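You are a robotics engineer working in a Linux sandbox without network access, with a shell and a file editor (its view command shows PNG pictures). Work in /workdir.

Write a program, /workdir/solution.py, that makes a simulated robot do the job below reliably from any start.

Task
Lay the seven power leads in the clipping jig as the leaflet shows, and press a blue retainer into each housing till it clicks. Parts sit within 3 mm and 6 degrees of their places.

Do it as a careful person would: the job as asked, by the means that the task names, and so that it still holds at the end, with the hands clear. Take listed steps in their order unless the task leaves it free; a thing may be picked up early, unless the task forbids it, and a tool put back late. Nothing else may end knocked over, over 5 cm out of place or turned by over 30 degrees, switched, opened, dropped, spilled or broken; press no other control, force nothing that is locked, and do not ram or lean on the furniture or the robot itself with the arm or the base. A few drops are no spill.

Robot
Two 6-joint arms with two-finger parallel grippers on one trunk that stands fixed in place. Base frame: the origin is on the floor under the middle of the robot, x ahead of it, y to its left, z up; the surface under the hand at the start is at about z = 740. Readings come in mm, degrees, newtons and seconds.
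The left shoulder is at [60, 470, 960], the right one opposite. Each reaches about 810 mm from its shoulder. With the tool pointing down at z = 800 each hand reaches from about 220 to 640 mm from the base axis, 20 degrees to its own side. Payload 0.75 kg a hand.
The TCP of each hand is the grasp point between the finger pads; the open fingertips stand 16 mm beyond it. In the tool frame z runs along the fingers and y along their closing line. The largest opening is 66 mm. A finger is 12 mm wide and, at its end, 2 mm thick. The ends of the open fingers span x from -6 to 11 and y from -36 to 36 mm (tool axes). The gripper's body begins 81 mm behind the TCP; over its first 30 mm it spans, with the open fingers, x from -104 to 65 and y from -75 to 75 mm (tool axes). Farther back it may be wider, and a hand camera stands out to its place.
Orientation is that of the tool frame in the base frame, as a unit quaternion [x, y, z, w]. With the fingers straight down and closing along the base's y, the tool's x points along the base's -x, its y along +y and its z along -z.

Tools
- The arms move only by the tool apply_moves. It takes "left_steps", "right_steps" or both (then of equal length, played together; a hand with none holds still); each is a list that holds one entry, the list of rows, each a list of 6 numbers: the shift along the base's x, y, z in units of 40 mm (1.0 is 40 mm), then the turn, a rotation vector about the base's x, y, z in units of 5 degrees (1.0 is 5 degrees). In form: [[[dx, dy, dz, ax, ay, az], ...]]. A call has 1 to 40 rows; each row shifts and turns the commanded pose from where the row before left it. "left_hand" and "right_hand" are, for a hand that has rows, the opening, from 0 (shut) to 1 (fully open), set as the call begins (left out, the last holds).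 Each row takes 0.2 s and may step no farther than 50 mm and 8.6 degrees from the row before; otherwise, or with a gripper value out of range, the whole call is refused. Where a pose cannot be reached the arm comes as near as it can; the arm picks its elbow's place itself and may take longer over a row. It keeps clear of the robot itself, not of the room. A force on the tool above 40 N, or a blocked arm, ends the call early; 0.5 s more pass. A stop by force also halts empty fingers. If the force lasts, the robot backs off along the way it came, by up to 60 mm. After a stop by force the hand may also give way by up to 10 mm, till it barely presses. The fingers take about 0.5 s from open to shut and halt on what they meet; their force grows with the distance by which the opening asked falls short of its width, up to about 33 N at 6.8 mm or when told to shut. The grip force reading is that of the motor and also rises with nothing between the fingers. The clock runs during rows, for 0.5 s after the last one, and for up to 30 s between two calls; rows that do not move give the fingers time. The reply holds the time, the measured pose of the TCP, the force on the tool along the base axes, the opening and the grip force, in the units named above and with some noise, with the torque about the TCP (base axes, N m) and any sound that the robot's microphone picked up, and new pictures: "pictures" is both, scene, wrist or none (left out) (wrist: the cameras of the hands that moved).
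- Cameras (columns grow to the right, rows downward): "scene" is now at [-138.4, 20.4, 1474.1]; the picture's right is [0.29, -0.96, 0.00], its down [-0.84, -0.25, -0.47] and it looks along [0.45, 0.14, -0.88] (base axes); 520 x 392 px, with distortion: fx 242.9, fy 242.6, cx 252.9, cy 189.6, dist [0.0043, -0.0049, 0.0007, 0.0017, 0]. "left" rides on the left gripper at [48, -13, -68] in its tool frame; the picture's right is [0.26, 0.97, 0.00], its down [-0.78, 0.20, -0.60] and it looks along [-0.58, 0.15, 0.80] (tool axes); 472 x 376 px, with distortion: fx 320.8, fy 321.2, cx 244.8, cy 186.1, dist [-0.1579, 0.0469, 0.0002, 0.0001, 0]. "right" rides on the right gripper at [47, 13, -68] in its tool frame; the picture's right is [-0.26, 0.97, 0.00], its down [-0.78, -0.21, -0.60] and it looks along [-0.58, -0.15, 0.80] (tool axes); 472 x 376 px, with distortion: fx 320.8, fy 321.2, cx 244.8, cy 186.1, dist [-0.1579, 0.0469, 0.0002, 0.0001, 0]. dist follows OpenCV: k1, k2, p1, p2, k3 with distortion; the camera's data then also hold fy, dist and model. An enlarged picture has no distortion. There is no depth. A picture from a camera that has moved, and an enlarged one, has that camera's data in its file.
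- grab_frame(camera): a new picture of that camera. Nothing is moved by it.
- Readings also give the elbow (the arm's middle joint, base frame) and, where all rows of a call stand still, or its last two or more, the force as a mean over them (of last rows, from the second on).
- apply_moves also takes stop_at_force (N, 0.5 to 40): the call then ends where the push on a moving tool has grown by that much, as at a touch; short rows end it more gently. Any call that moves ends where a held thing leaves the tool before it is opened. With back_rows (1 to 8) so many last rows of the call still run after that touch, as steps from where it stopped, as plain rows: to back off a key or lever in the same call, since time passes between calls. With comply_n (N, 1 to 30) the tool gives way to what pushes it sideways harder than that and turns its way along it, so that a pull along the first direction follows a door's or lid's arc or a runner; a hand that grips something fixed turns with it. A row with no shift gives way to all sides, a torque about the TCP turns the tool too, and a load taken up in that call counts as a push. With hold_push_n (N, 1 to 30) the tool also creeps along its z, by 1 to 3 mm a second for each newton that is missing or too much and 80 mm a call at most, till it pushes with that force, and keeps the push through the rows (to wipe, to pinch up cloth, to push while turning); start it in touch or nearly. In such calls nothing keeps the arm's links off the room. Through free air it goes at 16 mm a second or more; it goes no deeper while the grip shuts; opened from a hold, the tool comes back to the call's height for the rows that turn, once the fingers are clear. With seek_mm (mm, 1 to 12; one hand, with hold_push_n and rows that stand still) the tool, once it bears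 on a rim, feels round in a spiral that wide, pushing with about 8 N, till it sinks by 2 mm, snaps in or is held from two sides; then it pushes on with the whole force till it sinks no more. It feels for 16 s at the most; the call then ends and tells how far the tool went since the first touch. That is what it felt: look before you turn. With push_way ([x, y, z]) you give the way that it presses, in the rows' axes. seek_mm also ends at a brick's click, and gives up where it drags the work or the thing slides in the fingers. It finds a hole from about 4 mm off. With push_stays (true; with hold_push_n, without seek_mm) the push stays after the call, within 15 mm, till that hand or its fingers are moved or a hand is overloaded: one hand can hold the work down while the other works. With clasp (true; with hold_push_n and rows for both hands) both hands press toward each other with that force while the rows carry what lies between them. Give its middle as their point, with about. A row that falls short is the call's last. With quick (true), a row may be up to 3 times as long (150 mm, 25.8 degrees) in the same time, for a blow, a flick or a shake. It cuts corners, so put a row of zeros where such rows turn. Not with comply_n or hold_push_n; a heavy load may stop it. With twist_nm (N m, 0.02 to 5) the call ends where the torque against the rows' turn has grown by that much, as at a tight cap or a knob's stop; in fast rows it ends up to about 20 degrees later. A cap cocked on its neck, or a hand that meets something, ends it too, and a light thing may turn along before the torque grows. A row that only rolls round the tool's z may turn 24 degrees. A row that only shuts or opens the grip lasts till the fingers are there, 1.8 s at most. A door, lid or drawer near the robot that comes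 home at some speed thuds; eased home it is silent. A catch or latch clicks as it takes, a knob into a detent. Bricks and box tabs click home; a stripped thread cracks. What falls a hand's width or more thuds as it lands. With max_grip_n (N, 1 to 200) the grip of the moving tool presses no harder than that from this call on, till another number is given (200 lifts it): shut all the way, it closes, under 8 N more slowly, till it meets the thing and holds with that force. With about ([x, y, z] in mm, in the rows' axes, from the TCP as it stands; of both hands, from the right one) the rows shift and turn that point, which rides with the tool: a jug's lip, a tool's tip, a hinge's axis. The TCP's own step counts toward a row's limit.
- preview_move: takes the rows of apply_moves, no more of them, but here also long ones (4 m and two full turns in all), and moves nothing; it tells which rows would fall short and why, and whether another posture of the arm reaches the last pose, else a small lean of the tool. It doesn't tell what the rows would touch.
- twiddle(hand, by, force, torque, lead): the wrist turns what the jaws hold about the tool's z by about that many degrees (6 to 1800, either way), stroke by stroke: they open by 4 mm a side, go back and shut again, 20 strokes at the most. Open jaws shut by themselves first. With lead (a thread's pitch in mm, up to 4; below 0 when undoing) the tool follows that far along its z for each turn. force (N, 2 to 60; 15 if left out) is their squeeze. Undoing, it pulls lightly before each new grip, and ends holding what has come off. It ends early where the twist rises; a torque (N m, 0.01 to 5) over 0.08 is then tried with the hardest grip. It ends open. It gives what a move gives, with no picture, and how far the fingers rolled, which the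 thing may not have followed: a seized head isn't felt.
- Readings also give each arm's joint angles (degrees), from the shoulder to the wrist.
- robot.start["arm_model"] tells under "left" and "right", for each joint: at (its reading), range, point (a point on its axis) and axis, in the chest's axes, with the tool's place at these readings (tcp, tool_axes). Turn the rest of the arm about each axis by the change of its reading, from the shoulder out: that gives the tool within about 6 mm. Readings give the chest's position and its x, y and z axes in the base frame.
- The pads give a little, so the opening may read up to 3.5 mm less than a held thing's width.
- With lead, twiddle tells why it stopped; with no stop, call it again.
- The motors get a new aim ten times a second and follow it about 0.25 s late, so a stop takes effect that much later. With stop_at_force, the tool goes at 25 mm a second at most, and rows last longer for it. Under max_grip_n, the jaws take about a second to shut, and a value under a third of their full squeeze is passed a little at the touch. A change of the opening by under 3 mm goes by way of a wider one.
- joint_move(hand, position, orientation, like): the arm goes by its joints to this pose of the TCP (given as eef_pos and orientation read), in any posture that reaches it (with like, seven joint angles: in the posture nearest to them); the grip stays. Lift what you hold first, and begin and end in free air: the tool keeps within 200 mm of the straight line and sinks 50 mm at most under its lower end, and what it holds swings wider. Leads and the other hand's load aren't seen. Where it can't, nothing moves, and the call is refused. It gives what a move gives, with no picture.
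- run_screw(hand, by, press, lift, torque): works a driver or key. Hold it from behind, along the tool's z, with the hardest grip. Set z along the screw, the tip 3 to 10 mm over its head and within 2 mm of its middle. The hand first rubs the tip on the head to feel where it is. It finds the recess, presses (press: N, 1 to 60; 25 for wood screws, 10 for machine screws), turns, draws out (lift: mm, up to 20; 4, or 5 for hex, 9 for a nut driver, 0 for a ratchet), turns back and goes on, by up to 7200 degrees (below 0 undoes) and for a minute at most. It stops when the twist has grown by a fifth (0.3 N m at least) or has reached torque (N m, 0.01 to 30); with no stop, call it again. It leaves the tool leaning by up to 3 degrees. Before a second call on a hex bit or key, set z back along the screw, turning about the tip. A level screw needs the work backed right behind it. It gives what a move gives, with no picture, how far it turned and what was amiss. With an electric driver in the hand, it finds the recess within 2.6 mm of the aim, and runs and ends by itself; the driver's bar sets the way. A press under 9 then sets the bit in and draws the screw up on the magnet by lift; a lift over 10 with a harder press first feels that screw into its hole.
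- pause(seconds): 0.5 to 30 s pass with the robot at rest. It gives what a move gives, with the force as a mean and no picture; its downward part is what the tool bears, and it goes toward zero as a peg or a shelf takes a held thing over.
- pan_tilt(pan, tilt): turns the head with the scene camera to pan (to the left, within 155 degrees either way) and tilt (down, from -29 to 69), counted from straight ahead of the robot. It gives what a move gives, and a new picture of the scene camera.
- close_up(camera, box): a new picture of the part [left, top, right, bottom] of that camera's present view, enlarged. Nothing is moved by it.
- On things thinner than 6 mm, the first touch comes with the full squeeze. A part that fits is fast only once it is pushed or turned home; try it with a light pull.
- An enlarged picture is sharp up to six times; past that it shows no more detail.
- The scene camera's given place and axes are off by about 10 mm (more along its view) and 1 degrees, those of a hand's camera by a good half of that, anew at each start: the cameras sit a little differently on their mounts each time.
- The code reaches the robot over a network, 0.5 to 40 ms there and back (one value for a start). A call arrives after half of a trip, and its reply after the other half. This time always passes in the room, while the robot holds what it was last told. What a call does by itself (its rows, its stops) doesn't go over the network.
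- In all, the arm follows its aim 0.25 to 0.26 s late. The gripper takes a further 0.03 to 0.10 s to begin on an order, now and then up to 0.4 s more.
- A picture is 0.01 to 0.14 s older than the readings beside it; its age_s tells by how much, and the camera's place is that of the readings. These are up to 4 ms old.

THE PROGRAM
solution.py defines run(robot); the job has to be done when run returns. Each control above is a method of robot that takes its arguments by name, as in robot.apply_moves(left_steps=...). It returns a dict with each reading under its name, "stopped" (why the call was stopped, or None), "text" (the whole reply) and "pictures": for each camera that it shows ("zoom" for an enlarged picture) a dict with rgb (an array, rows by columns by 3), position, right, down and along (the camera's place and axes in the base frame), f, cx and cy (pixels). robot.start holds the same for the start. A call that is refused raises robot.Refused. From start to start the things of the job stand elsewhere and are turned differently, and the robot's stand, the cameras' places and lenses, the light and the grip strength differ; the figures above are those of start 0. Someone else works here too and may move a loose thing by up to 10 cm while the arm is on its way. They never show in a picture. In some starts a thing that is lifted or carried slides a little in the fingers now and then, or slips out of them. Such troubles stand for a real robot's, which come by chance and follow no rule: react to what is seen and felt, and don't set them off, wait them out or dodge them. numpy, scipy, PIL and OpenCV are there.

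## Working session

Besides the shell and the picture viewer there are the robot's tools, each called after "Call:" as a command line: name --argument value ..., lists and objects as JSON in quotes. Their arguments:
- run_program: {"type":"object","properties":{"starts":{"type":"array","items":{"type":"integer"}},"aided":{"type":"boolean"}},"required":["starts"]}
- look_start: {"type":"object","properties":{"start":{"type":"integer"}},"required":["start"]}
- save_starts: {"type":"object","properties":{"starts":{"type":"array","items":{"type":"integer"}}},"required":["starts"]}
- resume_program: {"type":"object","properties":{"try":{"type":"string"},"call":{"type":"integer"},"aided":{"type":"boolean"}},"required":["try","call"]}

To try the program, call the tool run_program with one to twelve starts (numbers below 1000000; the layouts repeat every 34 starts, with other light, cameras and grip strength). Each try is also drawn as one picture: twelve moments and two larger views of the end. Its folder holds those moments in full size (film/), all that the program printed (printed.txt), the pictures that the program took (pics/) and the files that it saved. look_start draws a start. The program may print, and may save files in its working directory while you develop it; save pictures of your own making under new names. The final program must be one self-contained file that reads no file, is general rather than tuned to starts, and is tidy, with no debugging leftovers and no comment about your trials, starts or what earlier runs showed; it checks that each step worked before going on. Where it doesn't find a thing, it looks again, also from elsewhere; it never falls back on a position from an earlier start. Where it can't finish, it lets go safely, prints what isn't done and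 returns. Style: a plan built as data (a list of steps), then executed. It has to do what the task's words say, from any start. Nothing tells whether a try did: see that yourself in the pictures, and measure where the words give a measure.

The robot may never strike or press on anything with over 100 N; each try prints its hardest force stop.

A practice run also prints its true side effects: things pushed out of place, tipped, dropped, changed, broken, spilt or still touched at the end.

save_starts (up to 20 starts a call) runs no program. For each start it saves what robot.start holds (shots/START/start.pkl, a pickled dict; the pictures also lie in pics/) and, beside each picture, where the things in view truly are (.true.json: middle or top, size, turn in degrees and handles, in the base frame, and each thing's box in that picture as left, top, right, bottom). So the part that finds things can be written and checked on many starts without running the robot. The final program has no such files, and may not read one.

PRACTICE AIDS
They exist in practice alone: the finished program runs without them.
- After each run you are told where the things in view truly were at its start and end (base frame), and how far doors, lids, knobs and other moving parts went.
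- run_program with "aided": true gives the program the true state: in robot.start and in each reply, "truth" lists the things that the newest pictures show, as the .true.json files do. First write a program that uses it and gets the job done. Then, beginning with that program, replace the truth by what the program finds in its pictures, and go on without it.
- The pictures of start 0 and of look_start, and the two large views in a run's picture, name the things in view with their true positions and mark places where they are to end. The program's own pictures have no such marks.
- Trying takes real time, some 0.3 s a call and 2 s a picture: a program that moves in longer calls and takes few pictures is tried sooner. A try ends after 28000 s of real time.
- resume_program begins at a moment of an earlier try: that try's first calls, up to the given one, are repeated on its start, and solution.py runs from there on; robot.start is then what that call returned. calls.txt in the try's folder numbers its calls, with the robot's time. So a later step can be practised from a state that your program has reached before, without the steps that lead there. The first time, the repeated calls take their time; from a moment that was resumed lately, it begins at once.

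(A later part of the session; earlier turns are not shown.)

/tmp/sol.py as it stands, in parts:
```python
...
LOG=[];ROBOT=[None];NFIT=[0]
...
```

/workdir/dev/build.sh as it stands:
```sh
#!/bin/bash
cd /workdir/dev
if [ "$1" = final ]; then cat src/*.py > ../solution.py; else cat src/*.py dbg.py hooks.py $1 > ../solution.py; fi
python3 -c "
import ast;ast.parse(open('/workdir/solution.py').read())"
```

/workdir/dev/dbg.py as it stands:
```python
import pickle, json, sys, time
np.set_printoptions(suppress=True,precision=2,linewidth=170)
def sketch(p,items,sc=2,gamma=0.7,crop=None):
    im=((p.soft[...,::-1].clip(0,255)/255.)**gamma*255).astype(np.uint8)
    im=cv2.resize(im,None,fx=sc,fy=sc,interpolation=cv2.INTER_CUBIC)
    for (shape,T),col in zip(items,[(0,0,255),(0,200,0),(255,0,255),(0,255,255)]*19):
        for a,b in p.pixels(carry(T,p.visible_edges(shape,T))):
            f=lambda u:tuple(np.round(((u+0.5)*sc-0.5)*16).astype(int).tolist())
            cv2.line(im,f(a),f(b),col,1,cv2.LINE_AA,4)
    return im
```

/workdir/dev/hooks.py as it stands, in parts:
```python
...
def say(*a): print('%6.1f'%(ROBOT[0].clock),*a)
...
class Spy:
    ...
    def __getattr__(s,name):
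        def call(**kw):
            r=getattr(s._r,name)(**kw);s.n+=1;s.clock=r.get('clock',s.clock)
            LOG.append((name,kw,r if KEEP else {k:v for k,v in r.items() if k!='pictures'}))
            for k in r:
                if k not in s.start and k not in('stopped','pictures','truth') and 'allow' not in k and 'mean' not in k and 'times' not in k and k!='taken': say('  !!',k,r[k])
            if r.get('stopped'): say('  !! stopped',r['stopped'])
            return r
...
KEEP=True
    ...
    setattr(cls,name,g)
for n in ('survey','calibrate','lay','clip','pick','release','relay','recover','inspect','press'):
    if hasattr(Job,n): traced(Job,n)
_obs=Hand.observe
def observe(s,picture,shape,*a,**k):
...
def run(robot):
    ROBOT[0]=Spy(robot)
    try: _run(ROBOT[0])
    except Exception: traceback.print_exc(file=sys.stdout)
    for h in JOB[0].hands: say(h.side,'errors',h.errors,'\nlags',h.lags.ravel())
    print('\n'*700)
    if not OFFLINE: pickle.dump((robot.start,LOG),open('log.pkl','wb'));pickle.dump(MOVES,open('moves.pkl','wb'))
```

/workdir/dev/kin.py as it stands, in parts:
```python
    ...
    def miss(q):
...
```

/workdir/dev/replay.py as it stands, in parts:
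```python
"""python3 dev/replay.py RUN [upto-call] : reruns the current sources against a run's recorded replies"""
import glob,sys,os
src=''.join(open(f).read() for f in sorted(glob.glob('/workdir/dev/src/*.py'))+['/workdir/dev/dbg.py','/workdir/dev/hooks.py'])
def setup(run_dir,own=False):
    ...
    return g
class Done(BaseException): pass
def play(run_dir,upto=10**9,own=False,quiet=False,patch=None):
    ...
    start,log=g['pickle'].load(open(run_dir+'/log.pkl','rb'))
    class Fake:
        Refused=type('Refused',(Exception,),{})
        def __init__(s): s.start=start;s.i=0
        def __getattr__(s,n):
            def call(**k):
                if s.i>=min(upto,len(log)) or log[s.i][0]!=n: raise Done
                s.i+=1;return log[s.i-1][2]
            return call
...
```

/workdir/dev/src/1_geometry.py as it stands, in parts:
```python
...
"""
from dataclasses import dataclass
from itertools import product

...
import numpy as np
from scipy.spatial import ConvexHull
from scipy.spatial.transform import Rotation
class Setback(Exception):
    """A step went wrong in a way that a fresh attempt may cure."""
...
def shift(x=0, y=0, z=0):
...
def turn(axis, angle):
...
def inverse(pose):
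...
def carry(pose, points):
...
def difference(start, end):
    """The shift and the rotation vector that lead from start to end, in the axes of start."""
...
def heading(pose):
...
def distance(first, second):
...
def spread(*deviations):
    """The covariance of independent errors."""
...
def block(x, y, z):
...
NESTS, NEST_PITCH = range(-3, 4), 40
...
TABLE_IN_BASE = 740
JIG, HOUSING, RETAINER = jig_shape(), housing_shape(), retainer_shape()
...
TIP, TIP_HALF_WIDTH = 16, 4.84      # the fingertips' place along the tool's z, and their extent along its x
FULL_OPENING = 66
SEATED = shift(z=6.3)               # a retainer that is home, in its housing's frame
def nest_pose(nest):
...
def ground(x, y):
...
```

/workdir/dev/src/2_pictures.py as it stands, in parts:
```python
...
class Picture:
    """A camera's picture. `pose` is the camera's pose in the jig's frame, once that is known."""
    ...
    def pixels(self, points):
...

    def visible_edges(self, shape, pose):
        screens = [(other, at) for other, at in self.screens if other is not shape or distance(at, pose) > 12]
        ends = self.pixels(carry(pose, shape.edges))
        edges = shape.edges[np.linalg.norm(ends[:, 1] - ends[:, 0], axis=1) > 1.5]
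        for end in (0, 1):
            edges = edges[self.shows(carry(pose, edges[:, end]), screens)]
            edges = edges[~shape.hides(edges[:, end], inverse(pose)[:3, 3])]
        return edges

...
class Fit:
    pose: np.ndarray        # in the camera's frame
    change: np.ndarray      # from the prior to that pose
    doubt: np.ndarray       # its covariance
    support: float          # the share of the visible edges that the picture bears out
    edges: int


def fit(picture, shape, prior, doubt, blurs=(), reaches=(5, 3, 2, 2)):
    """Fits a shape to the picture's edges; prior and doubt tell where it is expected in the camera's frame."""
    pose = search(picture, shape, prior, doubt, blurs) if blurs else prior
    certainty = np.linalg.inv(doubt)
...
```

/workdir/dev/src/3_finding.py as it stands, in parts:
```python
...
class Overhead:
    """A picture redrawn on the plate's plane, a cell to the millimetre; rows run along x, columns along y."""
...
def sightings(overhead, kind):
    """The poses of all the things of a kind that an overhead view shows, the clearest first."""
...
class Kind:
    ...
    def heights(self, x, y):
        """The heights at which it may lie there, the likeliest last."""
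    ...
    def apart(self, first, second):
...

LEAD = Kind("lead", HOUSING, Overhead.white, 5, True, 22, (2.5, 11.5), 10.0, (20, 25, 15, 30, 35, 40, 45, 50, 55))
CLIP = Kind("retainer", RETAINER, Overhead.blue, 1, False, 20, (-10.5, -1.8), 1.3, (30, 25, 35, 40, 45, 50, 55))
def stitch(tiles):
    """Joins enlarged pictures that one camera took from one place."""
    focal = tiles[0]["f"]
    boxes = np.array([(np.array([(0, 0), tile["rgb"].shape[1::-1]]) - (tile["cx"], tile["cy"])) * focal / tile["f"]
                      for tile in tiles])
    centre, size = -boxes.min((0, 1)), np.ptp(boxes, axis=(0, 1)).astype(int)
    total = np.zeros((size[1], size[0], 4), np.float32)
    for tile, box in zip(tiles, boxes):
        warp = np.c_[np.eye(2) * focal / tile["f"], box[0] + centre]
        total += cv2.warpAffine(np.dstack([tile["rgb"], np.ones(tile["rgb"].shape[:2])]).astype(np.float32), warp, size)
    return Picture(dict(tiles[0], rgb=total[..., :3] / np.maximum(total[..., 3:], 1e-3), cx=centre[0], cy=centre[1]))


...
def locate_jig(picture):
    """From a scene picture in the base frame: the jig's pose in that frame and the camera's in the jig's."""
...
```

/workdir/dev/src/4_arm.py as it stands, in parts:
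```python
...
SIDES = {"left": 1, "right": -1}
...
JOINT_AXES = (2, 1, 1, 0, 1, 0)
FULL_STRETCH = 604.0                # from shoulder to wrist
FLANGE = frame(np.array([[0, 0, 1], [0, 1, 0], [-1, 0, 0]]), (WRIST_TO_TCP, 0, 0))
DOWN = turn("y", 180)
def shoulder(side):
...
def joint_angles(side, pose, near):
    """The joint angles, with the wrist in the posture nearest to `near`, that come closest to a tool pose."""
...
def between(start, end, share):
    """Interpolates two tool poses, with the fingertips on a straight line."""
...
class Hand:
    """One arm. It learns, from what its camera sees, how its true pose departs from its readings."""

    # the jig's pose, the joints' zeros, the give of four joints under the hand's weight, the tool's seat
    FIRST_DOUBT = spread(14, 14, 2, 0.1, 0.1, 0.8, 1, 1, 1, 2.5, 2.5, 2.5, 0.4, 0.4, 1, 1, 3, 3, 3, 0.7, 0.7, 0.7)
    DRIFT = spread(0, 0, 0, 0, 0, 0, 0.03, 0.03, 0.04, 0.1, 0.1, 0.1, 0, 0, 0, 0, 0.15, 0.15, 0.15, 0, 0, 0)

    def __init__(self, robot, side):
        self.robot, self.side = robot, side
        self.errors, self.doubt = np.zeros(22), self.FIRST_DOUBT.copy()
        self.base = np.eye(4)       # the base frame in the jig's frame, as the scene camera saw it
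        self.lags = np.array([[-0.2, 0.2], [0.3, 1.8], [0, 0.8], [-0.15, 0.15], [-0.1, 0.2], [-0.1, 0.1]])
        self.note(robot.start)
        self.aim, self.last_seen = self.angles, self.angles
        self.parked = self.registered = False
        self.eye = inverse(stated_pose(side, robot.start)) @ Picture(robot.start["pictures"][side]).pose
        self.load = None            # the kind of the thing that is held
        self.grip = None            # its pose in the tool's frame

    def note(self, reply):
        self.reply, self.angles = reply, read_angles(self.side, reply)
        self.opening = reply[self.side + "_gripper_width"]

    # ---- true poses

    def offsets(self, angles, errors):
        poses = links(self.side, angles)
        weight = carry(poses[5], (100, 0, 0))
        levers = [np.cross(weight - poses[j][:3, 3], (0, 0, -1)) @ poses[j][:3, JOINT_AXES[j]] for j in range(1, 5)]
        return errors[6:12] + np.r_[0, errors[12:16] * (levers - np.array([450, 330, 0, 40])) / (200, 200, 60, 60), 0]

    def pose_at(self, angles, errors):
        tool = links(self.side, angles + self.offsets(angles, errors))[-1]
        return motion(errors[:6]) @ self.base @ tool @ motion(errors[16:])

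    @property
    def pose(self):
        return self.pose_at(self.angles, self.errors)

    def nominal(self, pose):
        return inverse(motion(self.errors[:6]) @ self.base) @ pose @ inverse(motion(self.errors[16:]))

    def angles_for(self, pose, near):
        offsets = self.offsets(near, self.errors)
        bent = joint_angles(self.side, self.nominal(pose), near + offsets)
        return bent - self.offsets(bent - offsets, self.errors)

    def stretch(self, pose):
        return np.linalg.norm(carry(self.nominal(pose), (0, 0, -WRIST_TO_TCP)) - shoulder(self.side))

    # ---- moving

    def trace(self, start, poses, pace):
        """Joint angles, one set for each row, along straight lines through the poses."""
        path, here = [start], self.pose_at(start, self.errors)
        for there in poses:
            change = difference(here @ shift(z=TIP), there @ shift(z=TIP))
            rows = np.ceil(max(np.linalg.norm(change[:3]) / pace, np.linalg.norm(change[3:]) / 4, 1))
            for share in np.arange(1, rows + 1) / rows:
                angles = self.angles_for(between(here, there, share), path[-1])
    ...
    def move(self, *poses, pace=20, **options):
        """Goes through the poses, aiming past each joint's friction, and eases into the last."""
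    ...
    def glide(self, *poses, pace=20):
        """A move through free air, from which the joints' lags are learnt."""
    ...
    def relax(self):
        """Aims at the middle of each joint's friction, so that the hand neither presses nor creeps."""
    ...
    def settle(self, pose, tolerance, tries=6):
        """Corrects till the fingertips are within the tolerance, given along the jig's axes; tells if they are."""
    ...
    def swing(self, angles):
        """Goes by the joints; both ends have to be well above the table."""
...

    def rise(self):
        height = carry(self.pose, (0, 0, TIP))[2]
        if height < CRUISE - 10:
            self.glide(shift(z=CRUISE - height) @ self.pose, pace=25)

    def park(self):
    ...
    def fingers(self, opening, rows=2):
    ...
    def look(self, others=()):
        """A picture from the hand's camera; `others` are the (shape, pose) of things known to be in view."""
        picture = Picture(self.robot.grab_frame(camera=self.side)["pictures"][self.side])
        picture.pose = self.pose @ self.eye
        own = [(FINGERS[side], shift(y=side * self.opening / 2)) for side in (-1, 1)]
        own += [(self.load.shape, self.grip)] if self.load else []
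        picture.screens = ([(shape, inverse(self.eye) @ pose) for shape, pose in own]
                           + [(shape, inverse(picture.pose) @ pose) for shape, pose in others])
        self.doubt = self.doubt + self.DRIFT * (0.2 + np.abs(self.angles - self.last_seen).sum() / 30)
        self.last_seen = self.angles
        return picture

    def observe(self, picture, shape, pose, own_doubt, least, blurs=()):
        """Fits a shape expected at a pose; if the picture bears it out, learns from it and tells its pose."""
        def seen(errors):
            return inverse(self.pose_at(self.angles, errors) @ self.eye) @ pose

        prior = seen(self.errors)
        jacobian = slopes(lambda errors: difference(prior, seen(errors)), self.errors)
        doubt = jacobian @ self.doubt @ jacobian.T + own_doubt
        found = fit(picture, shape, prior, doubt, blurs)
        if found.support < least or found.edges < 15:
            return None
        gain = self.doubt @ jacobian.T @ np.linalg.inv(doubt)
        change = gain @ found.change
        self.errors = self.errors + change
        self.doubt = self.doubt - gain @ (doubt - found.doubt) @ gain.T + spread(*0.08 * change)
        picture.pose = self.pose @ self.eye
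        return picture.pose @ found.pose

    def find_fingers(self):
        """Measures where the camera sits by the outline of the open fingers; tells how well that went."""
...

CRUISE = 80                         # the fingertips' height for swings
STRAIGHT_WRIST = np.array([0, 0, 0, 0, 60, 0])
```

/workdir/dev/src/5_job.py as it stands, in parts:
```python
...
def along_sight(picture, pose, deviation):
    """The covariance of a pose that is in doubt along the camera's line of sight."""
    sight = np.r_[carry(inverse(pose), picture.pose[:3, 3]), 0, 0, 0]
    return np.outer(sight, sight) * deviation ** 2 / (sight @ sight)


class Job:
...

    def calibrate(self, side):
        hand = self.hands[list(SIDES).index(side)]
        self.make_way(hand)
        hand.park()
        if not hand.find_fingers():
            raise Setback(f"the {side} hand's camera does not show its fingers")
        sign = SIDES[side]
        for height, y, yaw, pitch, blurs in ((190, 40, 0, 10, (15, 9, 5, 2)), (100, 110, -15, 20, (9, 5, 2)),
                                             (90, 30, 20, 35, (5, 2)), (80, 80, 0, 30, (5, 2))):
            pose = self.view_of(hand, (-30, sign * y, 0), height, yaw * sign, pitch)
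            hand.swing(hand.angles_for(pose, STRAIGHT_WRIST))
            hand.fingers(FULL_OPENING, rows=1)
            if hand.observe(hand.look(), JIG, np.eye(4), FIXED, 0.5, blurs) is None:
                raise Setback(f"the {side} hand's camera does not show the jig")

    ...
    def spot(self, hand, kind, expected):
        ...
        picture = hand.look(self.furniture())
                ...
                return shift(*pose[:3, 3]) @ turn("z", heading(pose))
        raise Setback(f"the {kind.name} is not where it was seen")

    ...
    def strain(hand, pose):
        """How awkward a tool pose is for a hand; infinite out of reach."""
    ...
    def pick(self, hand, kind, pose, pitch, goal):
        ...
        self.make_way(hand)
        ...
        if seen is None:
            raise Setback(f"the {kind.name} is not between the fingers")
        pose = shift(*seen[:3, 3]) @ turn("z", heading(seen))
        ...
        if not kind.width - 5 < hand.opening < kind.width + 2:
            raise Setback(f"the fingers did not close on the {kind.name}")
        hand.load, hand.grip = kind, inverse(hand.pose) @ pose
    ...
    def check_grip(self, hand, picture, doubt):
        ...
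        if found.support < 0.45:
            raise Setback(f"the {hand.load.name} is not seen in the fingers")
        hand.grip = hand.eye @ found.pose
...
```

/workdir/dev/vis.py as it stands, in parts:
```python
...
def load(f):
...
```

```bash
cd /workdir/dev; cp -r src src_v1; python3 - <<'E'
import re
p='src/4_arm.py'; s=open(p).read()
s=s.replace('''FULL_STRETCH = 604.0                # from shoulder to wrist
''','''JOINT_RANGES = np.array([(-170, -99, 2, -170, -100, -170), (170, 67, 172, 170, 121, 170)])
FULL_STRETCH = 604.0                # from shoulder to wrist
STRAIGHT_WRIST = np.array([0, 0, 0, 0, 60, 0])
CRUISE = 80                         # the fingertips' height for swings
''')
s=s.replace('''

CRUISE = 80                         # the fingertips' height for swings
STRAIGHT_WRIST = np.array([0, 0, 0, 0, 60, 0])
''','')
s=s.replace('''    DRIFT = spread(0, 0, 0, 0, 0, 0, 0.03, 0.03, 0.04, 0.1, 0.1, 0.1, 0, 0, 0, 0, 0.15, 0.15, 0.15, 0, 0, 0)
''','''    DRIFT = spread(0, 0, 0, 0, 0, 0, 0.03, 0.03, 0.04, 0.1, 0.1, 0.1, 0, 0, 0, 0, 0.15, 0.15, 0.15, 0, 0, 0)
    # where each joint comes to rest beside its aim, after rising and after falling
    USUAL_LAGS = np.array([[-0.2, 0.2], [0.3, 1.8], [0, 0.8], [-0.15, 0.15], [-0.1, 0.2], [-0.1, 0.1]])
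''')
s=s.replace('''        self.lags = np.array([[-0.2, 0.2], [0.3, 1.8], [0, 0.8], [-0.15, 0.15], [-0.1, 0.2], [-0.1, 0.1]])
        self.note(robot.start)
''','''        self.lags = self.USUAL_LAGS.copy()
        self.snapped = False        # whether the last sound of a retainer was that of snapping in
        self.note(robot.start)
''')
s=s.replace("self.parked = self.registered = False","self.parked = False")
s=s.replace('''        self.opening = reply[self.side + "_gripper_width"]

''','''        self.opening = reply[self.side + "_gripper_width"]
        self.listen(reply)

    def listen(self, reply):
        heard = str(reply.get("heard", ""))
        if "snap" in heard or "pop" in heard:
            self.snapped = heard.rfind("snap") > heard.rfind("pop")

''')
s=s.replace('''    @property
    def pose(self):
        return self.pose_at(self.angles, self.errors)
''','''    @property
    def pose(self):
        return self.pose_at(self.angles, self.errors)

    @property
    def holding(self):
        return self.load is not None and self.load.width - 7 < self.opening < self.load.width + 4
''')
s=s.replace('''    # ---- moving
''','''    def strain(self, pose):
        """How awkward a tool pose is: near full stretch, with the wrist in line or bent hard, or out of reach."""
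        stretch = self.stretch(pose)
        if stretch > FULL_STRETCH - 1:
            return np.inf
        bend = joint_angles(self.side, self.nominal(pose), STRAIGHT_WRIST)[4]
        return (max(0, stretch - 578) ** 2 / 40 + max(0, 22 - abs(bend)) ** 2 / 30 + max(0, abs(bend) - 100) ** 2 / 5
                + max(0, 230 - stretch))

    # ---- moving
''')
s=s.replace('''    def rise(self):''','''    def swing_to(self, *poses):
        """Swings to above the first pose, in a posture from which the joints can follow all the others."""
        height = carry(poses[0], (0, 0, TIP))[2]
        backward = poses[-2::-1] + (shift(z=max(0, CRUISE - height)) @ poses[0],)
        paths = [np.array(self.trace(self.angles_for(poses[-1], np.array([0, 0, 0, roll, bend, spin])), backward, 30))
                 for roll, bend, spin in ((0, 60, 0), (0, -60, 0), (180, 60, 180), (-180, 60, -180))]
        excess = [max(0, (path - JOINT_RANGES[1]).max(), (JOINT_RANGES[0] - path).max()) for path in paths]
        self.rise()
        self.swing(paths[np.argmin(excess)][-1])

    def rise(self):''')
s=s.replace('''        picture = Picture(self.robot.grab_frame(camera=self.side)["pictures"][self.side])
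''','''        reply = self.robot.grab_frame(camera=self.side)
        self.listen(reply)
        picture = Picture(reply["pictures"][self.side])
''')
s=s.replace('''        if found.support < least or found.edges < 15:
            return None''','''        if not found.holds(least):
            return None''')
open(p,'w').write(s)
p='src/2_pictures.py'; s=open(p).read()
s=s.replace('''    edges: int

''','''    edges: int

    def holds(self, least):
        return self.support >= least and self.edges >= 15

''')
open(p,'w').write(s)
p='src/3_finding.py'; s=open(p).read()
s=s.replace("(20, 25, 15, 30, 35, 40, 45, 50, 55))","(25, 30, 20, 35, 40, 45, 50, 55))")
open(p,'w').write(s)
E
cat > src/5_ways.py <<'E'

# ---------------------------------------------------------------- choosing a hand and a grip

RELAY_COST = 20                     # of putting a thing down on the way and taking it anew


@dataclass(eq=False)
class Thing:
    kind: Kind
    pose: np.ndarray
    cost: float = 0.0               # grows with the doubt that it is one


@dataclass
class Way:
    """How a hand takes a thing to a place."""
    cost: float
    hand: Hand
    grasp: np.ndarray               # the tool's pose in the thing's frame
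    skew: np.ndarray                # the turn that the closing fingers give the thing, to gain reach
    end: np.ndarray                 # the thing's pose when it is let go
    relay: bool = False


def grasp_pose(kind, pitch, yaw=0):
    half_x, half_z = TIP_HALF_WIDTH * np.cos(np.radians(pitch)), TIP_HALF_WIDTH * np.sin(np.radians(pitch))
    x = np.mean(kind.grip_x) if kind.wired else kind.grip_x[1] - half_x
    return shift(x, 0, kind.grip_z + half_z) @ turn("z", yaw) @ turn("y", -pitch) @ DOWN @ shift(z=-TIP)


def grasps(kind, relay):
    """The costs and poses of the grasps for the last leg, or of those for a relay, which may also be reversed."""
    options = [(rank + 6 * (pitch > 50), grasp_pose(kind, pitch)) for rank, pitch in enumerate(kind.pitches)]
    if relay:
        options += [(8, grasp_pose(kind, pitch, yaw)) for pitch, yaw in ((10, 0), (10, 180), (30, 180), (50, 180))]
    return options


def skews(kind):
    pivot = shift(np.mean(kind.grip_x))
    return [(2 * abs(yaw), pivot @ turn("z", yaw) @ inverse(pivot)) for yaw in (0, -8, 8, -16, 16)]


def leaning(nest, inner=np.eye(4)):
    """The costs and poses at which a part may be let go in a nest: a housing that leans a little falls back flat."""
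    def leant(roll):
        edge = shift(18, -11 * np.sign(roll))
        return turn("z", 0) @ shift(18) @ turn("z", np.clip(roll, -1.5, 1.5)) @ shift(-18) @ edge @ turn("x", roll) @ inverse(edge)

    return [(2.5 * abs(roll), nest_pose(nest) @ leant(roll) @ inner) for roll in (0, -3, 3, -6, 6, -9, 9, -12, 12)]


def easiest(hand, choices, grasp):
    """Of (cost, pose) choices sorted by cost, the one that is easiest for a hand with this grasp."""
    best = (np.inf, choices[0][1])
    for cost, pose in choices:
        if cost < best[0]:
            best = min(best, (cost + hand.strain(pose @ grasp), pose), key=lambda choice: choice[0])
    return best


def best_way(hands, kind, start, ends, relay=False):
    """The easiest way to take a thing from its start to one of the (cost, pose) ends."""
    starts, ways = [(cost, start @ skew) for cost, skew in skews(kind)], []
    for hand, (cost, grasp) in product(hands, grasps(kind, relay)):
        (first, turned), (last, end) = easiest(hand, starts, grasp), easiest(hand, ends, grasp)
        ways.append(Way(cost + first + last, hand, grasp, inverse(start) @ turned, end, relay))
    return min(ways, key=lambda way: way.cost)


def viewpoint(hand, point, height, yaw, pitch):
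    """A tool pose within reach, near the given yaw and pitch, from which the camera looks at a point."""
    for lean in leans_toward(hand, point, yaw, pitch):
        eye = carry(lean, hand.eye[:3, 3])
        sight = lean[:3, :3] @ (-0.4, 0, 0.92)
        pose = shift(*point + sight * (height - carry(lean, (0, 0, TIP))[2] + eye[2]) / sight[2] - eye) @ lean
        if hand.stretch(pose) < 585:
            break
    return pose


def leans_toward(hand, point, yaw, pitch):
    """Tool orientations, from the given one to the one that reaches farthest toward a point."""
    toward = np.array(point) - carry(hand.base, shoulder(hand.side))
    bearing = np.degrees(np.arctan2(toward[1], toward[0]))
    return [turn("z", yaw + share * (bearing - yaw)) @ turn("y", -pitch - share * (50 - pitch)) @ DOWN
            for share in np.linspace(0, 1, 21)]
E
cat > src/6_job.py <<'E'

# ---------------------------------------------------------------- the job

EMPTY, LAID, STARTED, CLIPPED = range(4)        # a nest's states; started: its retainer is in, but has not clicked
CARRY_HEIGHT = 28                   # of a carried thing's underside
LANE = -85                          # things are carried to their nests along this x, over the flat plate
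FIXED = spread(0.05, 0.05, 0.05, 0.02, 0.02, 0.02)
ON_A_SURFACE = spread(3, 3, 0.25, 0.4, 0.4, 5)
IN_A_NEST = spread(0.5, 0.4, 0.1, 0.2, 0.2, 1)
ANYHOW = spread(3, 3, 1.5, 8, 8, 6)
IN_THE_FINGERS = spread(2.5, 1, 2.5, 3, 8, 4)


def at_height(pose, height):
    return shift(z=height - pose[2, 3]) @ pose


def levelled(pose):
    return shift(*pose[:3, 3]) @ turn("z", heading(pose))


def tilt(pose):
    return np.degrees(np.arccos(pose[2, 2].clip(-1, 1)))


def along_sight(picture, pose, deviation):
    """The covariance of a pose that is in doubt along the camera's line of sight."""
    sight = np.r_[carry(inverse(pose), picture.pose[:3, 3]), 0, 0, 0]
    return np.outer(sight, sight) * deviation ** 2 / (sight @ sight)


class Job:
    def __init__(self, robot):
        self.robot = robot
        self.hands = [Hand(robot, side) for side in SIDES]
        self.scene_pose = None
        self.states = dict.fromkeys(NESTS, EMPTY)
        self.loose = None           # the things that lie about; None while a survey is due
        self.vacated = []           # the things as they lay when they were picked up
        self.misses = []            # where a thing was expected and not found

    def furniture(self):
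        """The shapes and poses of the parts in the jig."""
        return ([(HOUSING, nest_pose(nest)) for nest in NESTS if self.states[nest] >= LAID]
                + [(RETAINER, nest_pose(nest) @ SEATED) for nest in NESTS if self.states[nest] >= STARTED])

    def make_way(self, hand):
        for other in self.hands:
            if other is not hand:
                other.park()

    def nearer_hand(self, point):
        return min(self.hands, key=lambda hand: np.linalg.norm(carry(hand.base, shoulder(hand.side)) - point))

    # ---- finding things

    def survey(self):
        """Finds the jig and the loose things with the head's camera."""
        self.make_way(None)
        wide = Picture(self.robot.pan_tilt(pan=3, tilt=50)["pictures"]["scene"])
        middle = np.rint(wide.pixels(carry(inverse(wide.pose), (450, 70, TABLE_IN_BASE)))).astype(int).tolist()
        corners = product(range(middle[0] - 165, middle[0] + 150, 108), (middle[1] - 81, middle[1]))
        picture = stitch([self.robot.close_up(camera="scene", box=[u, v, u + 112, v + 84])["pictures"]["zoom"]
                          for u, v in corners])
        if self.scene_pose is None:
            jig, self.scene_pose = locate_jig(picture)
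            for hand in self.hands:
                hand.base = inverse(jig)
        picture.pose, self.loose = self.scene_pose, []
        self.take_stock(Overhead(picture, (-380, 270), (-450, 450)))

    def take_stock(self, overhead):
        for kind in (LEAD, CLIP):
            known = ([pose for shape, pose in self.furniture() if shape is kind.shape]
                     + [thing.pose for thing in self.loose if thing.kind is kind])
            for score, pose in sightings(overhead, kind):
                if all(kind.apart(pose, other) > 17 for other in known):
                    misses = sum(miss.kind is kind and kind.apart(pose, miss.pose) < 12 for miss in self.misses)
                    self.loose.append(Thing(kind, pose, 60 * max(0, 0.7 - score) + 30 * misses))

    def calibrate(self, side):
        """Learns where a hand and its camera truly are, from the fingers and from views of the jig."""
        hand, sign = self.hands[list(SIDES).index(side)], SIDES[side]
        self.make_way(None)
        hand.fingers(FULL_OPENING)
        if not hand.find_fingers():
            raise Setback(f"the {side} hand's camera does not show its fingers")
        for height, y, yaw, pitch, blurs in ((190, 40, 0, 10, (15, 9, 5, 2)), (100, 110, -15, 20, (9, 5, 2)),
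                                             (90, 30, 20, 35, (5, 2)), (80, 80, 0, 30, (5, 2))):
            hand.swing_to(viewpoint(hand, (-30, sign * y, 0), height, yaw * sign, pitch))
            hand.fingers(FULL_OPENING, rows=1)
            if hand.observe(hand.look(), JIG, np.eye(4), FIXED, 0.5, blurs) is None:
                raise Setback(f"the {side} hand's camera does not show the jig")

    def spot(self, hand, thing):
        """The pose of a thing that lies near its expected place, from a picture of the hand's camera."""
        kind, picture = thing.kind, hand.look(self.furniture())
        x, y, _ = carry(thing.pose, kind.shape.middle)
        guesses = [pose for _, pose in sightings(Overhead(picture, (x - 70, x + 70), (y - 70, y + 70)), kind)
                   if kind.apart(pose, thing.pose) < 25] + [thing.pose]
        fits = [fit(picture, kind.shape, inverse(picture.pose) @ pose, ANYHOW + along_sight(picture, pose, 6), (5, 2))
                for pose in guesses]
        found = max(fits, key=lambda found: found.holds(0.6) * found.support)
        if not found.holds(0.6):
            self.misses.append(thing)
            raise Setback(f"the {kind.name} is not where it was seen")
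        pose = picture.pose @ found.pose
        lift = min((height - pose[2, 3] for height in kind.heights(*carry(pose, kind.shape.middle)[:2])), key=abs)
        if tilt(pose) < 7 and abs(lift) < 4.5:
            sight = pose[:3, 3] - picture.pose[:3, 3]
            resting = hand.observe(picture, kind.shape, shift(*sight * lift / sight[2]) @ levelled(pose), ON_A_SURFACE,
                                   found.support - 0.12)
            if resting is not None:
                return levelled(resting)
        return pose

    # ---- choosing what to fetch, and how

    def choose(self, kind, nest, ends):
        """The thing to fetch for a nest, such that the others that still need one are well served too."""
        things = [thing for thing in self.loose if thing.kind is kind]
        if not things:
            raise Setback(f"no loose {kind.name} is to be seen")
        nests = [nest] + [n for n in NESTS if n != nest and self.states[n] <= self.states[nest]]
        costs = []
        for n in nests:
            limit = best_way(self.hands, kind, ends(n)[0][1] @ shift(-60), ends(n)).cost + RELAY_COST
            costs.append([min(best_way(self.hands, kind, thing.pose, ends(n)).cost, limit, 500) + thing.cost
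                          + (distance(thing.pose, nest_pose(n)) / 120) ** 2 - 1000 * (n == nest) for thing in things])
        return things[linear_sum_assignment(costs)[1][0]]

    def free_spots(self, thing):
        """Poses at which a thing may be put down for a while."""
        kind, others = thing.kind, [other for other in self.loose if other is not thing]
        if kind.wired:
            lanes = [y for y in range(-120, 121, 10)
                     if all(abs(y - n * NEST_PITCH) > 35 for n in NESTS if self.states[n] >= LAID)]
            spots = [shift(LANE, y) for y in lanes] + [gone.pose for gone in self.vacated if gone.kind is kind]
        else:
            spots = [shift(*carry(gone.pose, (gone.kind.shape.middle[0], 0, 0))) @ turn("z", yaw) @ shift(4)
                     for gone in self.vacated for yaw in range(-60, 61, 30)]
        return [spot for spot in spots if all(kind.apart(spot, other.pose) > (50 if kind.wired else 30) for other in others)]

    def plan_way(self, thing, ends):
        """The easiest way to one of the ends, or the first leg of a relay where that is easier."""
        way = best_way(self.hands, thing.kind, thing.pose, ends)
        if way.cost > RELAY_COST:
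            spots = [(best_way(self.hands, thing.kind, spot, ends).cost + RELAY_COST, spot) for spot in self.free_spots(thing)]
            if spots:
                relay = best_way(self.hands, thing.kind, thing.pose, sorted(spots, key=lambda spot: spot[0]), relay=True)
                way = min(way, relay, key=lambda way: way.cost)
        if way.cost == np.inf:
            self.misses.append(thing)
            raise Setback(f"no hand can take that {thing.kind.name} to its place")
        return way

    # ---- handling things

    def fetch(self, kind, nest, ends):
        """Brings a thing to the lane before a nest; tells the way by which it is to go on."""
        if self.loose is None:
            self.survey()
        for _ in range(6):
            thing = self.choose(kind, nest, ends)
            way = self.plan_way(thing, ends(nest))
            if self.approach(thing, way):
                self.pick(thing, way)
                way.hand.glide(*(pose @ inverse(way.hand.grip) for pose in self.route(thing.pose, way)))
                if not way.relay:
                    return way
                self.put_down(way.hand, way.end)
        raise Setback(f"no {kind.name} could be brought to the jig")

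    @staticmethod
    def route(start, way):
        """The poses through which a thing is carried."""
        start, end = at_height(start, CARRY_HEIGHT), at_height(way.end, CARRY_HEIGHT)
        corner = shift(y=np.clip(start[1, 3], -170, 170) - end[1, 3]) @ shift(LANE - end[0, 3]) @ end
        corner = between(start @ way.grasp, corner @ way.grasp, 1) @ inverse(way.grasp)
        return [start] + [corner] * int(start[0, 3] > LANE) + [end if way.relay else shift(LANE - end[0, 3]) @ end]

    def approach(self, thing, way):
        """Brings the open hand before a thing and looks at it; tells whether the way still suits it."""
        hand, expected = way.hand, thing.pose
        self.make_way(hand)
        view = thing.pose @ way.skew @ way.grasp @ shift(z=-45)
        hand.swing_to(view, *(pose @ way.grasp for pose in self.route(thing.pose @ way.skew, way) + [way.end]))
        hand.move(view, **{hand.side + "_hand": 0.8})
        thing.pose = self.spot(hand, thing)
        return (hand.strain(thing.pose @ way.skew @ way.grasp) < hand.strain(expected @ way.skew @ way.grasp) + 8
                and np.linalg.norm(difference(expected, thing.pose)[3:]) < 25)

    def pick(self, thing, way):
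        hand, kind = way.hand, thing.kind

        def grasp():
            pose = thing.pose @ way.skew @ way.grasp
            corners = carry(pose, block((-TIP_HALF_WIDTH, TIP_HALF_WIDTH), (-16, 16), (TIP,)))
            return shift(z=max(0, ground(*thing.pose[:2, 3]) + 1 - corners[:, 2].min())) @ pose

        hand.move(grasp() @ shift(z=-25), **{hand.side + "_hand": (kind.width + 9) / FULL_OPENING})
        hand.glide(shift(z=1) @ grasp(), pace=8)
        hand.settle(grasp(), (1.5, 2, 1.5))
        doubt = spread(1, 1, 0.25, 0.4, 0.4, 1.5) if tilt(thing.pose) < 0.01 else spread(1.5, 1.5, 1.5, 3, 3, 3)
        seen = hand.observe(hand.look(self.furniture()), kind.shape, thing.pose, doubt, 0.5)
        if seen is None:
            raise Setback(f"the {kind.name} is not between the fingers")
        thing.pose = levelled(seen) if tilt(thing.pose) < 0.01 else seen
        hand.settle(grasp(), (1, 1.5, 0.9))
        hand.load, hand.grip = kind, inverse(hand.pose) @ thing.pose @ way.skew
        hand.fingers(0, rows=4)
        if not hand.holding:
            raise Setback(f"the fingers did not close on the {kind.name}")
        self.loose.remove(thing)
        if tilt(thing.pose) < 0.01 and ground(*thing.pose[:2, 3]) < 0:
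            self.vacated.append(thing)
        hand.glide(shift(z=CARRY_HEIGHT - thing.pose[2, 3]) @ hand.pose, pace=10)
        self.check_grip(hand, hand.look())

    @staticmethod
    def check_grip(hand, picture):
        """Measures how the load sits in the fingers."""
        found = fit(picture, hand.load.shape, inverse(hand.eye) @ hand.grip, IN_THE_FINGERS, blurs=(5, 2))
        if not hand.holding or not found.holds(0.5):
            raise Setback(f"the {hand.load.name} is not seen in the fingers")
        hand.grip = hand.eye @ found.pose

    def take_bearings(self, hand):
        """One look at the jig and at the load."""
        picture = hand.look(self.furniture())
        if hand.observe(picture, JIG, np.eye(4), FIXED, 0.5, (5, 2)) is None:
            raise Setback(f"the {hand.side} hand's camera does not show the jig")
        if hand.load:
            self.check_grip(hand, picture)
        return picture

    def put_down(self, hand, pose):
        kind = hand.load
        hand.glide(shift(z=10) @ pose @ inverse(hand.grip), pace=10)
        self.check_grip(hand, hand.look())
        hand.settle(shift(z=5) @ pose @ inverse(hand.grip), (2, 2, 1.5))
        hand.move(pose @ inverse(hand.grip), pace=3)
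        hand.relax()
        self.let_go(hand)
        self.loose.append(Thing(kind, pose))

    @staticmethod
    def let_go(hand):
        """Opens the fingers where they are and draws them back."""
        width, hand.load = hand.load.width, None
        hand.fingers(width + 14, rows=3)
        hand.move(hand.pose @ shift(z=-40), pace=10)

    # ---- the steps

    def lay(self, nest):
        """Lays a lead in a nest."""
        way = self.fetch(LEAD, nest, leaning)
        hand = way.hand

        def tool(x, z):
            return shift(x, 0, z) @ way.end @ inverse(hand.grip)

        hand.glide(tool(-10, 20), pace=15)
        self.take_bearings(hand)
        hand.glide(tool(-4, 12), pace=8)
        for _ in range(4):
            hand.settle(tool(-0.6, 9), (0.8, 0.9, 1.5))
            hand.move(tool(-0.3, -1.5), pace=3)
            if (hand.pose @ hand.grip - way.end)[2, 3] < 1.5:
                break
        hand.relax()
        self.let_go(hand)
        hand.fingers(50, rows=1)
        self.examine(hand, nest)
        if self.states[nest] < LAID:
            raise Setback(f"the lead does not sit in nest {nest}")

    def clip(self, nest):
        """Presses a retainer into the housing in a nest till it clicks."""
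        if self.states[nest] == STARTED:
            self.inspect(nest)
        if self.states[nest] == LAID:
            self.insert(nest)
        if self.states[nest] == STARTED:
            self.press(nest)
        if self.states[nest] != CLIPPED:
            raise Setback(f"no retainer has clicked home in nest {nest}")

    def insert(self, nest):
        way = self.fetch(CLIP, nest, lambda n: leaning(n, SEATED))
        hand = way.hand

        def tool(x, z=0.2):
            return way.end @ shift(x, 0, z) @ inverse(hand.grip)

        def depth():
            return (inverse(way.end) @ hand.pose @ hand.grip)[0, 3]

        self.take_bearings(hand)
        for _ in range(4):
            hand.glide(tool(-20, 1), pace=8)
            hand.observe(self.take_bearings(hand), HOUSING, nest_pose(nest), IN_A_NEST, 0.45)
            hand.settle(tool(-14.5), (1, 0.6, 0.6), tries=8)
            hand.move(tool(-6), pace=2)
            if depth() < -9.5:
                hand.move(tool(-3), pace=2)
            if depth() > -9.5:
                break
        else:
            hand.glide(tool(-20, 1), pace=8)
            raise Setback(f"the retainer does not enter the housing in nest {nest}")
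        self.states[nest] = STARTED
        self.push_home(hand, tool)
        self.let_go(hand)
        self.confirm_click(hand, nest)

    def press(self, nest):
        """Pushes a started retainer home with the shut fingertips."""
        back = carry(nest_pose(nest) @ SEATED, (-9, 0, 4))
        hand = self.nearer_hand(back)
        poses = [shift(*back) @ lean @ shift(TIP_HALF_WIDTH, 0, -TIP) for lean in leans_toward(hand, back, 0, 35)]
        pose = min(poses[:14], key=lambda pose: hand.strain(shift(6) @ pose) + abs(heading(pose @ DOWN)) / 5)
        self.make_way(hand)
        hand.swing_to(shift(-20, 0, 30) @ pose, pose)
        hand.glide(shift(-20, 0, 30) @ pose)
        self.take_bearings(hand)
        hand.fingers(0)
        hand.glide(shift(-16, 0, 1) @ pose, pace=8)
        hand.settle(shift(-12) @ pose, (2, 1, 1))
        self.push_home(hand, lambda x: shift(x) @ pose)
        hand.move(shift(-10) @ pose, shift(-20, 0, 35) @ pose, pace=10)
        self.confirm_click(hand, nest)

    @staticmethod
    def push_home(hand, tool):
        """Aims ever farther past the seat, which the soft arm turns into force, till just beyond the click."""
        hand.snapped = False
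        for x in (0, 2, 4, 6, 8):
            done = hand.snapped
            hand.move(tool(x), pace=2)
            if done:
                return

    def confirm_click(self, hand, nest):
        hand.fingers(50, rows=1)
        if hand.snapped:
            self.states[nest] = CLIPPED
        self.examine(hand, nest)

    def inspect(self, nest):
        """Looks closely at what a nest holds."""
        point = carry(nest_pose(nest), (5, 0, 0))
        hand = self.nearer_hand(point)
        pose = viewpoint(hand, point, 45, 0, 30)
        self.make_way(hand)
        if hand.parked or distance(hand.pose, pose) > 100:
            hand.swing_to(pose)
        hand.move(pose, **{hand.side + "_hand": 0.8})
        self.examine(hand, nest)

    def examine(self, hand, nest):
        """Sets a nest's state by a picture from where the hand is."""
        state, self.states[nest] = self.states[nest], max(self.states[nest], LAID)
        picture = self.take_bearings(hand)
        housing = fit(picture, HOUSING, inverse(picture.pose) @ nest_pose(nest), spread(1.5, 1, 1.5, 4, 4, 2), (5, 2))
        if not housing.holds(0.55) or (np.abs(housing.change) > (2, 1.5, 1.8, 4, 4, 4)).any():
            self.states[nest], self.loose = EMPTY, None
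        elif state >= STARTED:
            retainer = fit(picture, RETAINER, housing.pose @ SEATED, spread(4, 0.4, 0.4, 1, 2, 2), (5, 2))
            if not retainer.holds(0.55) or retainer.change[0] < -11:
                self.states[nest], self.loose = LAID, None
            elif retainer.change[0] < -1.5:
                self.states[nest] = STARTED

    # ---- setbacks

    def recover(self):
        """Frees both hands after a setback: a held thing is put down where there is room."""
        for hand in self.hands:
            hand.lags = hand.USUAL_LAGS.copy()
            if hand.holding and self.vacated and STARTED not in self.states.values():
                spot = next((gone.pose for gone in self.vacated[::-1] if gone.kind is hand.load), None)
                if spot is not None:
                    hand.glide(*(at_height(pose, CARRY_HEIGHT) @ inverse(hand.grip) for pose in (hand.pose @ hand.grip, spot)))
                    hand.move(spot @ inverse(hand.grip), pace=6)
                    hand.relax()
            if hand.load:
                self.let_go(hand)
        self.loose = None

    def plan(self):
        """The steps that are left: leads first, the nests farthest to either side first."""
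        order = sorted(NESTS, key=lambda nest: -abs(carry(inverse(self.hands[0].base), (0, nest * NEST_PITCH, 0))[1]))
        across = sorted(NESTS, reverse=order[-1] > order[0])
        return ([("lay", nest) for nest in order if self.states[nest] < LAID]
                + [("clip", nest) for nest in across if self.states[nest] < CLIPPED]
                + [("inspect", nest) for nest in across[::-1]])


PREPARATION = [("survey",), ("calibrate", "right"), ("calibrate", "left")]


def execute(job, steps, attempts=4):
    """Runs each step till it works or its attempts are used up; tells whether all of them worked."""
    worked = True
    for action, *arguments in steps:
        for _ in range(attempts):
            try:
                getattr(job, action)(*arguments)
                break
            except (Setback, job.robot.Refused) as trouble:
                print(f"{action}: {trouble}")
                with suppress(Setback, job.robot.Refused):
                    job.recover()
        else:
            worked = False
    return worked


def run(robot):
    job = Job(robot)
    if execute(job, PREPARATION):
        for _ in range(3):
            if min(job.states.values()) < CLIPPED:
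                execute(job, job.plan())
    execute(job, [("make_way", None)])
    for nest, state in job.states.items():
        if state < CLIPPED:
            print(f"not done: nest {nest + 4} from the right lacks its {'retainer' if state else 'lead and retainer'}")
E
rm src/5_job.py
python3 - <<'E'
p='/workdir/dev/src/1_geometry.py'; s=open(p).read()
s=s.replace("from dataclasses import dataclass\n","from contextlib import suppress\nfrom dataclasses import dataclass\n").replace("from scipy.spatial import ConvexHull","from scipy.optimize import linear_sum_assignment\nfrom scipy.spatial import ConvexHull")
open(p,'w').write(s)
E
cat t_scene.py
```

```text
import glob
for f in sorted(glob.glob('/workdir/dev/src/[123]_*.py'))+['/workdir/dev/dbg.py']: exec(compile(open(f).read(),f,'exec'))
for s in map(int,sys.argv[1:]):
    log=pickle.load(open(f'/workdir/runs/008_start{s}/log.pkl','rb'))
    t=time.time()
    p=stitch([e[3]['pictures']['zoom'] for e in log if e[0]=='zoom'])
    jig,p.pose=locate_jig(p);t1=time.time()
    print(s,'jig',jig[:3,3],round(heading(jig),2),'cam',p.pose[:3,3],'support',fit(p,JIG,inverse(p.pose),spread(*[1]*6)).support)
    o=Overhead(p,(-420,260),(-450,450));items=[(JIG,inverse(p.pose))]
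    truth=json.load(open(f'/workdir/shots/{s}/pics/000_scene.true.json'))
    truth=truth if isinstance(truth,list) else truth['things']
    for kind,nm,off in((LEAD,'power lead',(6.5,0,0)),(CLIP,'power lead retainer',(1.5,0,0))):
        for sc,T in sightings(o,kind):
            c=carry(jig@T,off)
            b=min((x for x in truth if x['name']==nm),key=lambda x:np.linalg.norm(np.array(x['centre'])[:2]-c[:2]))
            print('  ',kind.name,'%.2f'%sc,T[:3,3].round(),round(heading(T)),'err',(c[:2]-b['centre'][:2]).round(),round(heading(jig@T)-b['yaw']-90))
            items.append((kind.shape,inverse(p.pose)@T))
    print('t',t1-t,time.time()-t1)
    cv2.imwrite(f'/tmp/s{s}.png',sketch(p,items,1.3))
```

```bash
cd /workdir/dev; df -h /workdir | tail -1; python3 - <<'E'
p='src/5_ways.py'; s=open(p).read()
s=s.replace('return turn("z", 0) @ shift(18) @','return shift(18) @')
open(p,'w').write(s)
p='src/6_job.py'; s=open(p).read()
a=s.index('        start, end = at_height(start, CARRY_HEIGHT), at_height(way.end'); b=s.index('    def approach')
s=s[:a]+'''        start, end = at_height(start, CARRY_HEIGHT), at_height(way.end, CARRY_HEIGHT)
        return [start, shift(min(0, LANE - start[0, 3])) @ start, end if way.relay else shift(LANE - end[0, 3]) @ end]

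'''+s[b:]
s=s.replace('''@ turn("z", yaw) @ shift(4)
''','''@ turn("z", yaw) @ shift(-kind.shape.middle[0])
''')
s=s.replace('''        self.loose.remove(thing)
        if tilt(thing.pose) < 0.01 and ground(*thing.pose[:2, 3]) < 0:
            self.vacated.append(thing)
''','''        self.loose.remove(thing)
        self.taken.append(thing)
''')
s=s.replace("self.vacated = []           # the things as they lay when they were picked up","self.taken = []             # the things as they lay when they were picked up")
s=s.replace('''        if kind.wired:
            lanes''','''        vacated = [gone for gone in self.taken if tilt(gone.pose) < 0.01 and ground(*gone.pose[:2, 3]) < 0]
        if kind.wired:
            lanes''').replace("in self.vacated if gone.kind is kind]","in vacated if gone.kind is kind]").replace("for gone in self.vacated for yaw","for gone in vacated for yaw")
a=s.index('            if hand.holding and self.vacated'); b=s.index('            if hand.load:\n                self.let_go')
s=s[:a]+'''            if hand.holding:
                pose, origin = hand.pose @ hand.grip, self.taken[-1].pose
                if not any(distance(pose, nest_pose(nest)) < 14 for nest in NESTS):
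                    hand.glide(*(at_height(at, CARRY_HEIGHT) @ inverse(hand.grip) for at in (pose, origin)))
                    hand.move(origin @ inverse(hand.grip), pace=6)
                    hand.relax()
'''+s[b:]
s=s.replace('''        hand.fingers(0, rows=4)
        if not hand.holding:
            raise Setback(f"the fingers did not close on the {kind.name}")
        self.loose.remove(thing)
        self.taken.append(thing)
''','''        self.loose.remove(thing)
        self.taken.append(thing)
        hand.fingers(0, rows=4)
        if not hand.holding:
            raise Setback(f"the fingers did not close on the {kind.name}")
''')
s=s.replace('''        self.take_bearings(hand)
        for _ in range(4):
            hand.glide(tool(-20, 1), pace=8)''','''        self.take_bearings(hand)
        hand.snapped = False
        for _ in range(4):
            hand.glide(tool(-20, 1), pace=8)''')
s=s.replace('''        hand.snapped = False
        for x in (0, 2, 4, 6, 8):''','''        for x in (0, 2, 4, 6, 8):''')
s=s.replace('''        self.push_home(hand, lambda x: shift(x) @ pose)''','''        hand.snapped = False
        self.push_home(hand, lambda x: shift(x) @ pose)''')
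a=s.index('        state, self.states[nest] = self.states[nest], max'); b=s.index('    # ---- setbacks')
s=s[:a]+'''        picture, state = self.take_bearings(hand), EMPTY
        housing = fit(picture, HOUSING, inverse(picture.pose) @ nest_pose(nest), spread(1.5, 1, 1.5, 4, 4, 2), (5, 2))
        if housing.holds(0.55) and (np.abs(housing.change) < (2, 1.5, 1.8, 4, 4, 4)).all():
            state = LAID
            picture.screens.append((HOUSING, housing.pose))
            retainer = fit(picture, RETAINER, housing.pose @ SEATED, spread(4, 0.4, 0.4, 1, 2, 2), (5, 2))
            if retainer.holds(0.55) and retainer.change[0] > -11 and picture.is_blue(carry(retainer.pose, (-6, 0, 8))):
                state = CLIPPED if self.states[nest] == CLIPPED and retainer.change[0] > -1.5 else STARTED
        if state < min(self.states[nest], STARTED) or state == EMPTY:
            self.loose = None
        self.states[nest] = state

'''+s[b:]
open(p,'w').write(s)
p='src/2_pictures.py'; s=open(p).read()
s=s.replace('''    def visible_edges(self''','''    def is_blue(self, point):
        red, green, blue = cv2.getRectSubPix(self.soft, (3, 3), tuple(self.pixels(point).tolist())).mean((0, 1))
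        return blue > 1.25 * green and blue > 1.4 * red

    def visible_edges(self''')
open(p,'w').write(s)

p='hooks.py'; s=open(p).read()
s=s.replace("LOG.append((name,kw,r if KEEP else {k:v for k,v in r.items() if k!='pictures'}))",
"LOG.append((name,kw,dict(r,pictures={c:{k:v for k,v in d.items() if k!='rgb'} for c,d in r.get('pictures',{}).items()})))")
s=s.replace("('survey','calibrate','lay','clip','pick','release','relay','recover','inspect','press')","('survey','calibrate','lay','clip','put_down','recover','inspect','press','insert','scan')")
s=s.replace("_obs=Hand.observe","""_app=Job.approach
def approach(s,thing,way):
    say('approach',way.hand.side,thing.kind.name,difference(np.eye(4),thing.pose).round(),'cost %.1f'%way.cost,'grasp',difference(DOWN,way.grasp)[3:].round(),'skew',round(heading(way.skew)),'end',difference(np.eye(4),way.end).round(),'RELAY'*way.relay,'stretch %.0f %.0f'%(way.hand.stretch(thing.pose@way.skew@way.grasp),way.hand.stretch(way.end@way.grasp)),'call',ROBOT[0].n)
    r=_app(s,thing,way);say('   spotted',difference(np.eye(4),thing.pose),r);return r
Job.approach=approach
_ex=Job.examine
def examine(s,hand,nest):
    _ex(s,hand,nest);say('examined',nest,s.states[nest])
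Job.examine=examine
_obs=Hand.observe""")
s=s.replace("""    print('\\n'*700)""","""    say('END',JOB[0].states,'calls',ROBOT[0].n)
    print('\\n'*700)""")
s=s.replace("            r=getattr(s._r,name)(**kw);s.n+=1;","""            try: r=getattr(s._r,name)(**kw)
            except s.Refused as e:
                LOG.append((name,kw,str(e)));say('  !! refused',name,e);raise
            s.n+=1;""")
open(p,'w').write(s)
p='replay.py'; s=open(p).read()
s=s.replace("""    class Fake:""","""    load_pics(run_dir,log)
    class Fake:""").replace("s.i+=1;return log[s.i-1][2]","""s.i+=1
                if isinstance(log[s.i-1][2],str): raise s.Refused(log[s.i-1][2])
                return log[s.i-1][2]""").replace("class Done(","""def load_pics(run_dir,log):
    import cv2
    files=[f for f in sorted(glob.glob(run_dir+'/pics/*.png'),key=lambda f:int(os.path.basename(f).split('_')[0])) if not os.path.basename(f).startswith('000_')]
    slots=[(c,d) for n,k,r in log if not isinstance(r,str) for c,d in r.get('pictures',{}).items()]
    assert len(files)==len(slots),(len(files),len(slots))
    for f,(c,d) in zip(files,slots):
        assert f.endswith(c+'.png')
        d['file']=f
        if 'rgb' not in d: d['rgb']=cv2.imread(f)[...,::-1]
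class Done(""")
open(p,'w').write(s)
E
./build.sh; cd ..; python3 dev/replay.py runs/014_start5 40 | tail -30
```

```text
/dev/vda        252G  1.7G   80G   3% /
   0.0 survey call 0
   4.7    fit#1 call 9 jig sup 0.84/1109 d [-6.18 -1.8  -4.36  0.16  0.33 -0.88] chi 1.1
   4.7    fit#2 call 9 jig sup 0.84/1116 d [ 0.21  0.09 -0.42  0.17  0.4   0.16] chi 0.5
   4.7    sight lead 0.97(-53,256,9) 0.95(-170,262,32) 0.94(-119,186,0) 0.94(-90,-178,-9) 0.91(-112,-305,-2) 0.77(12,-192,21) 0.72(97,-237,21)
   4.7    sight retainer 0.74(-241,-147,4) 0.74(-245,-27,6) 0.74(-240,-185,-6) 0.74(-242,-107,4) 0.74(-244,-67,0) 0.73(-246,13,0) 0.70(-247,52,13)
   4.7 calibrate right call 9
```

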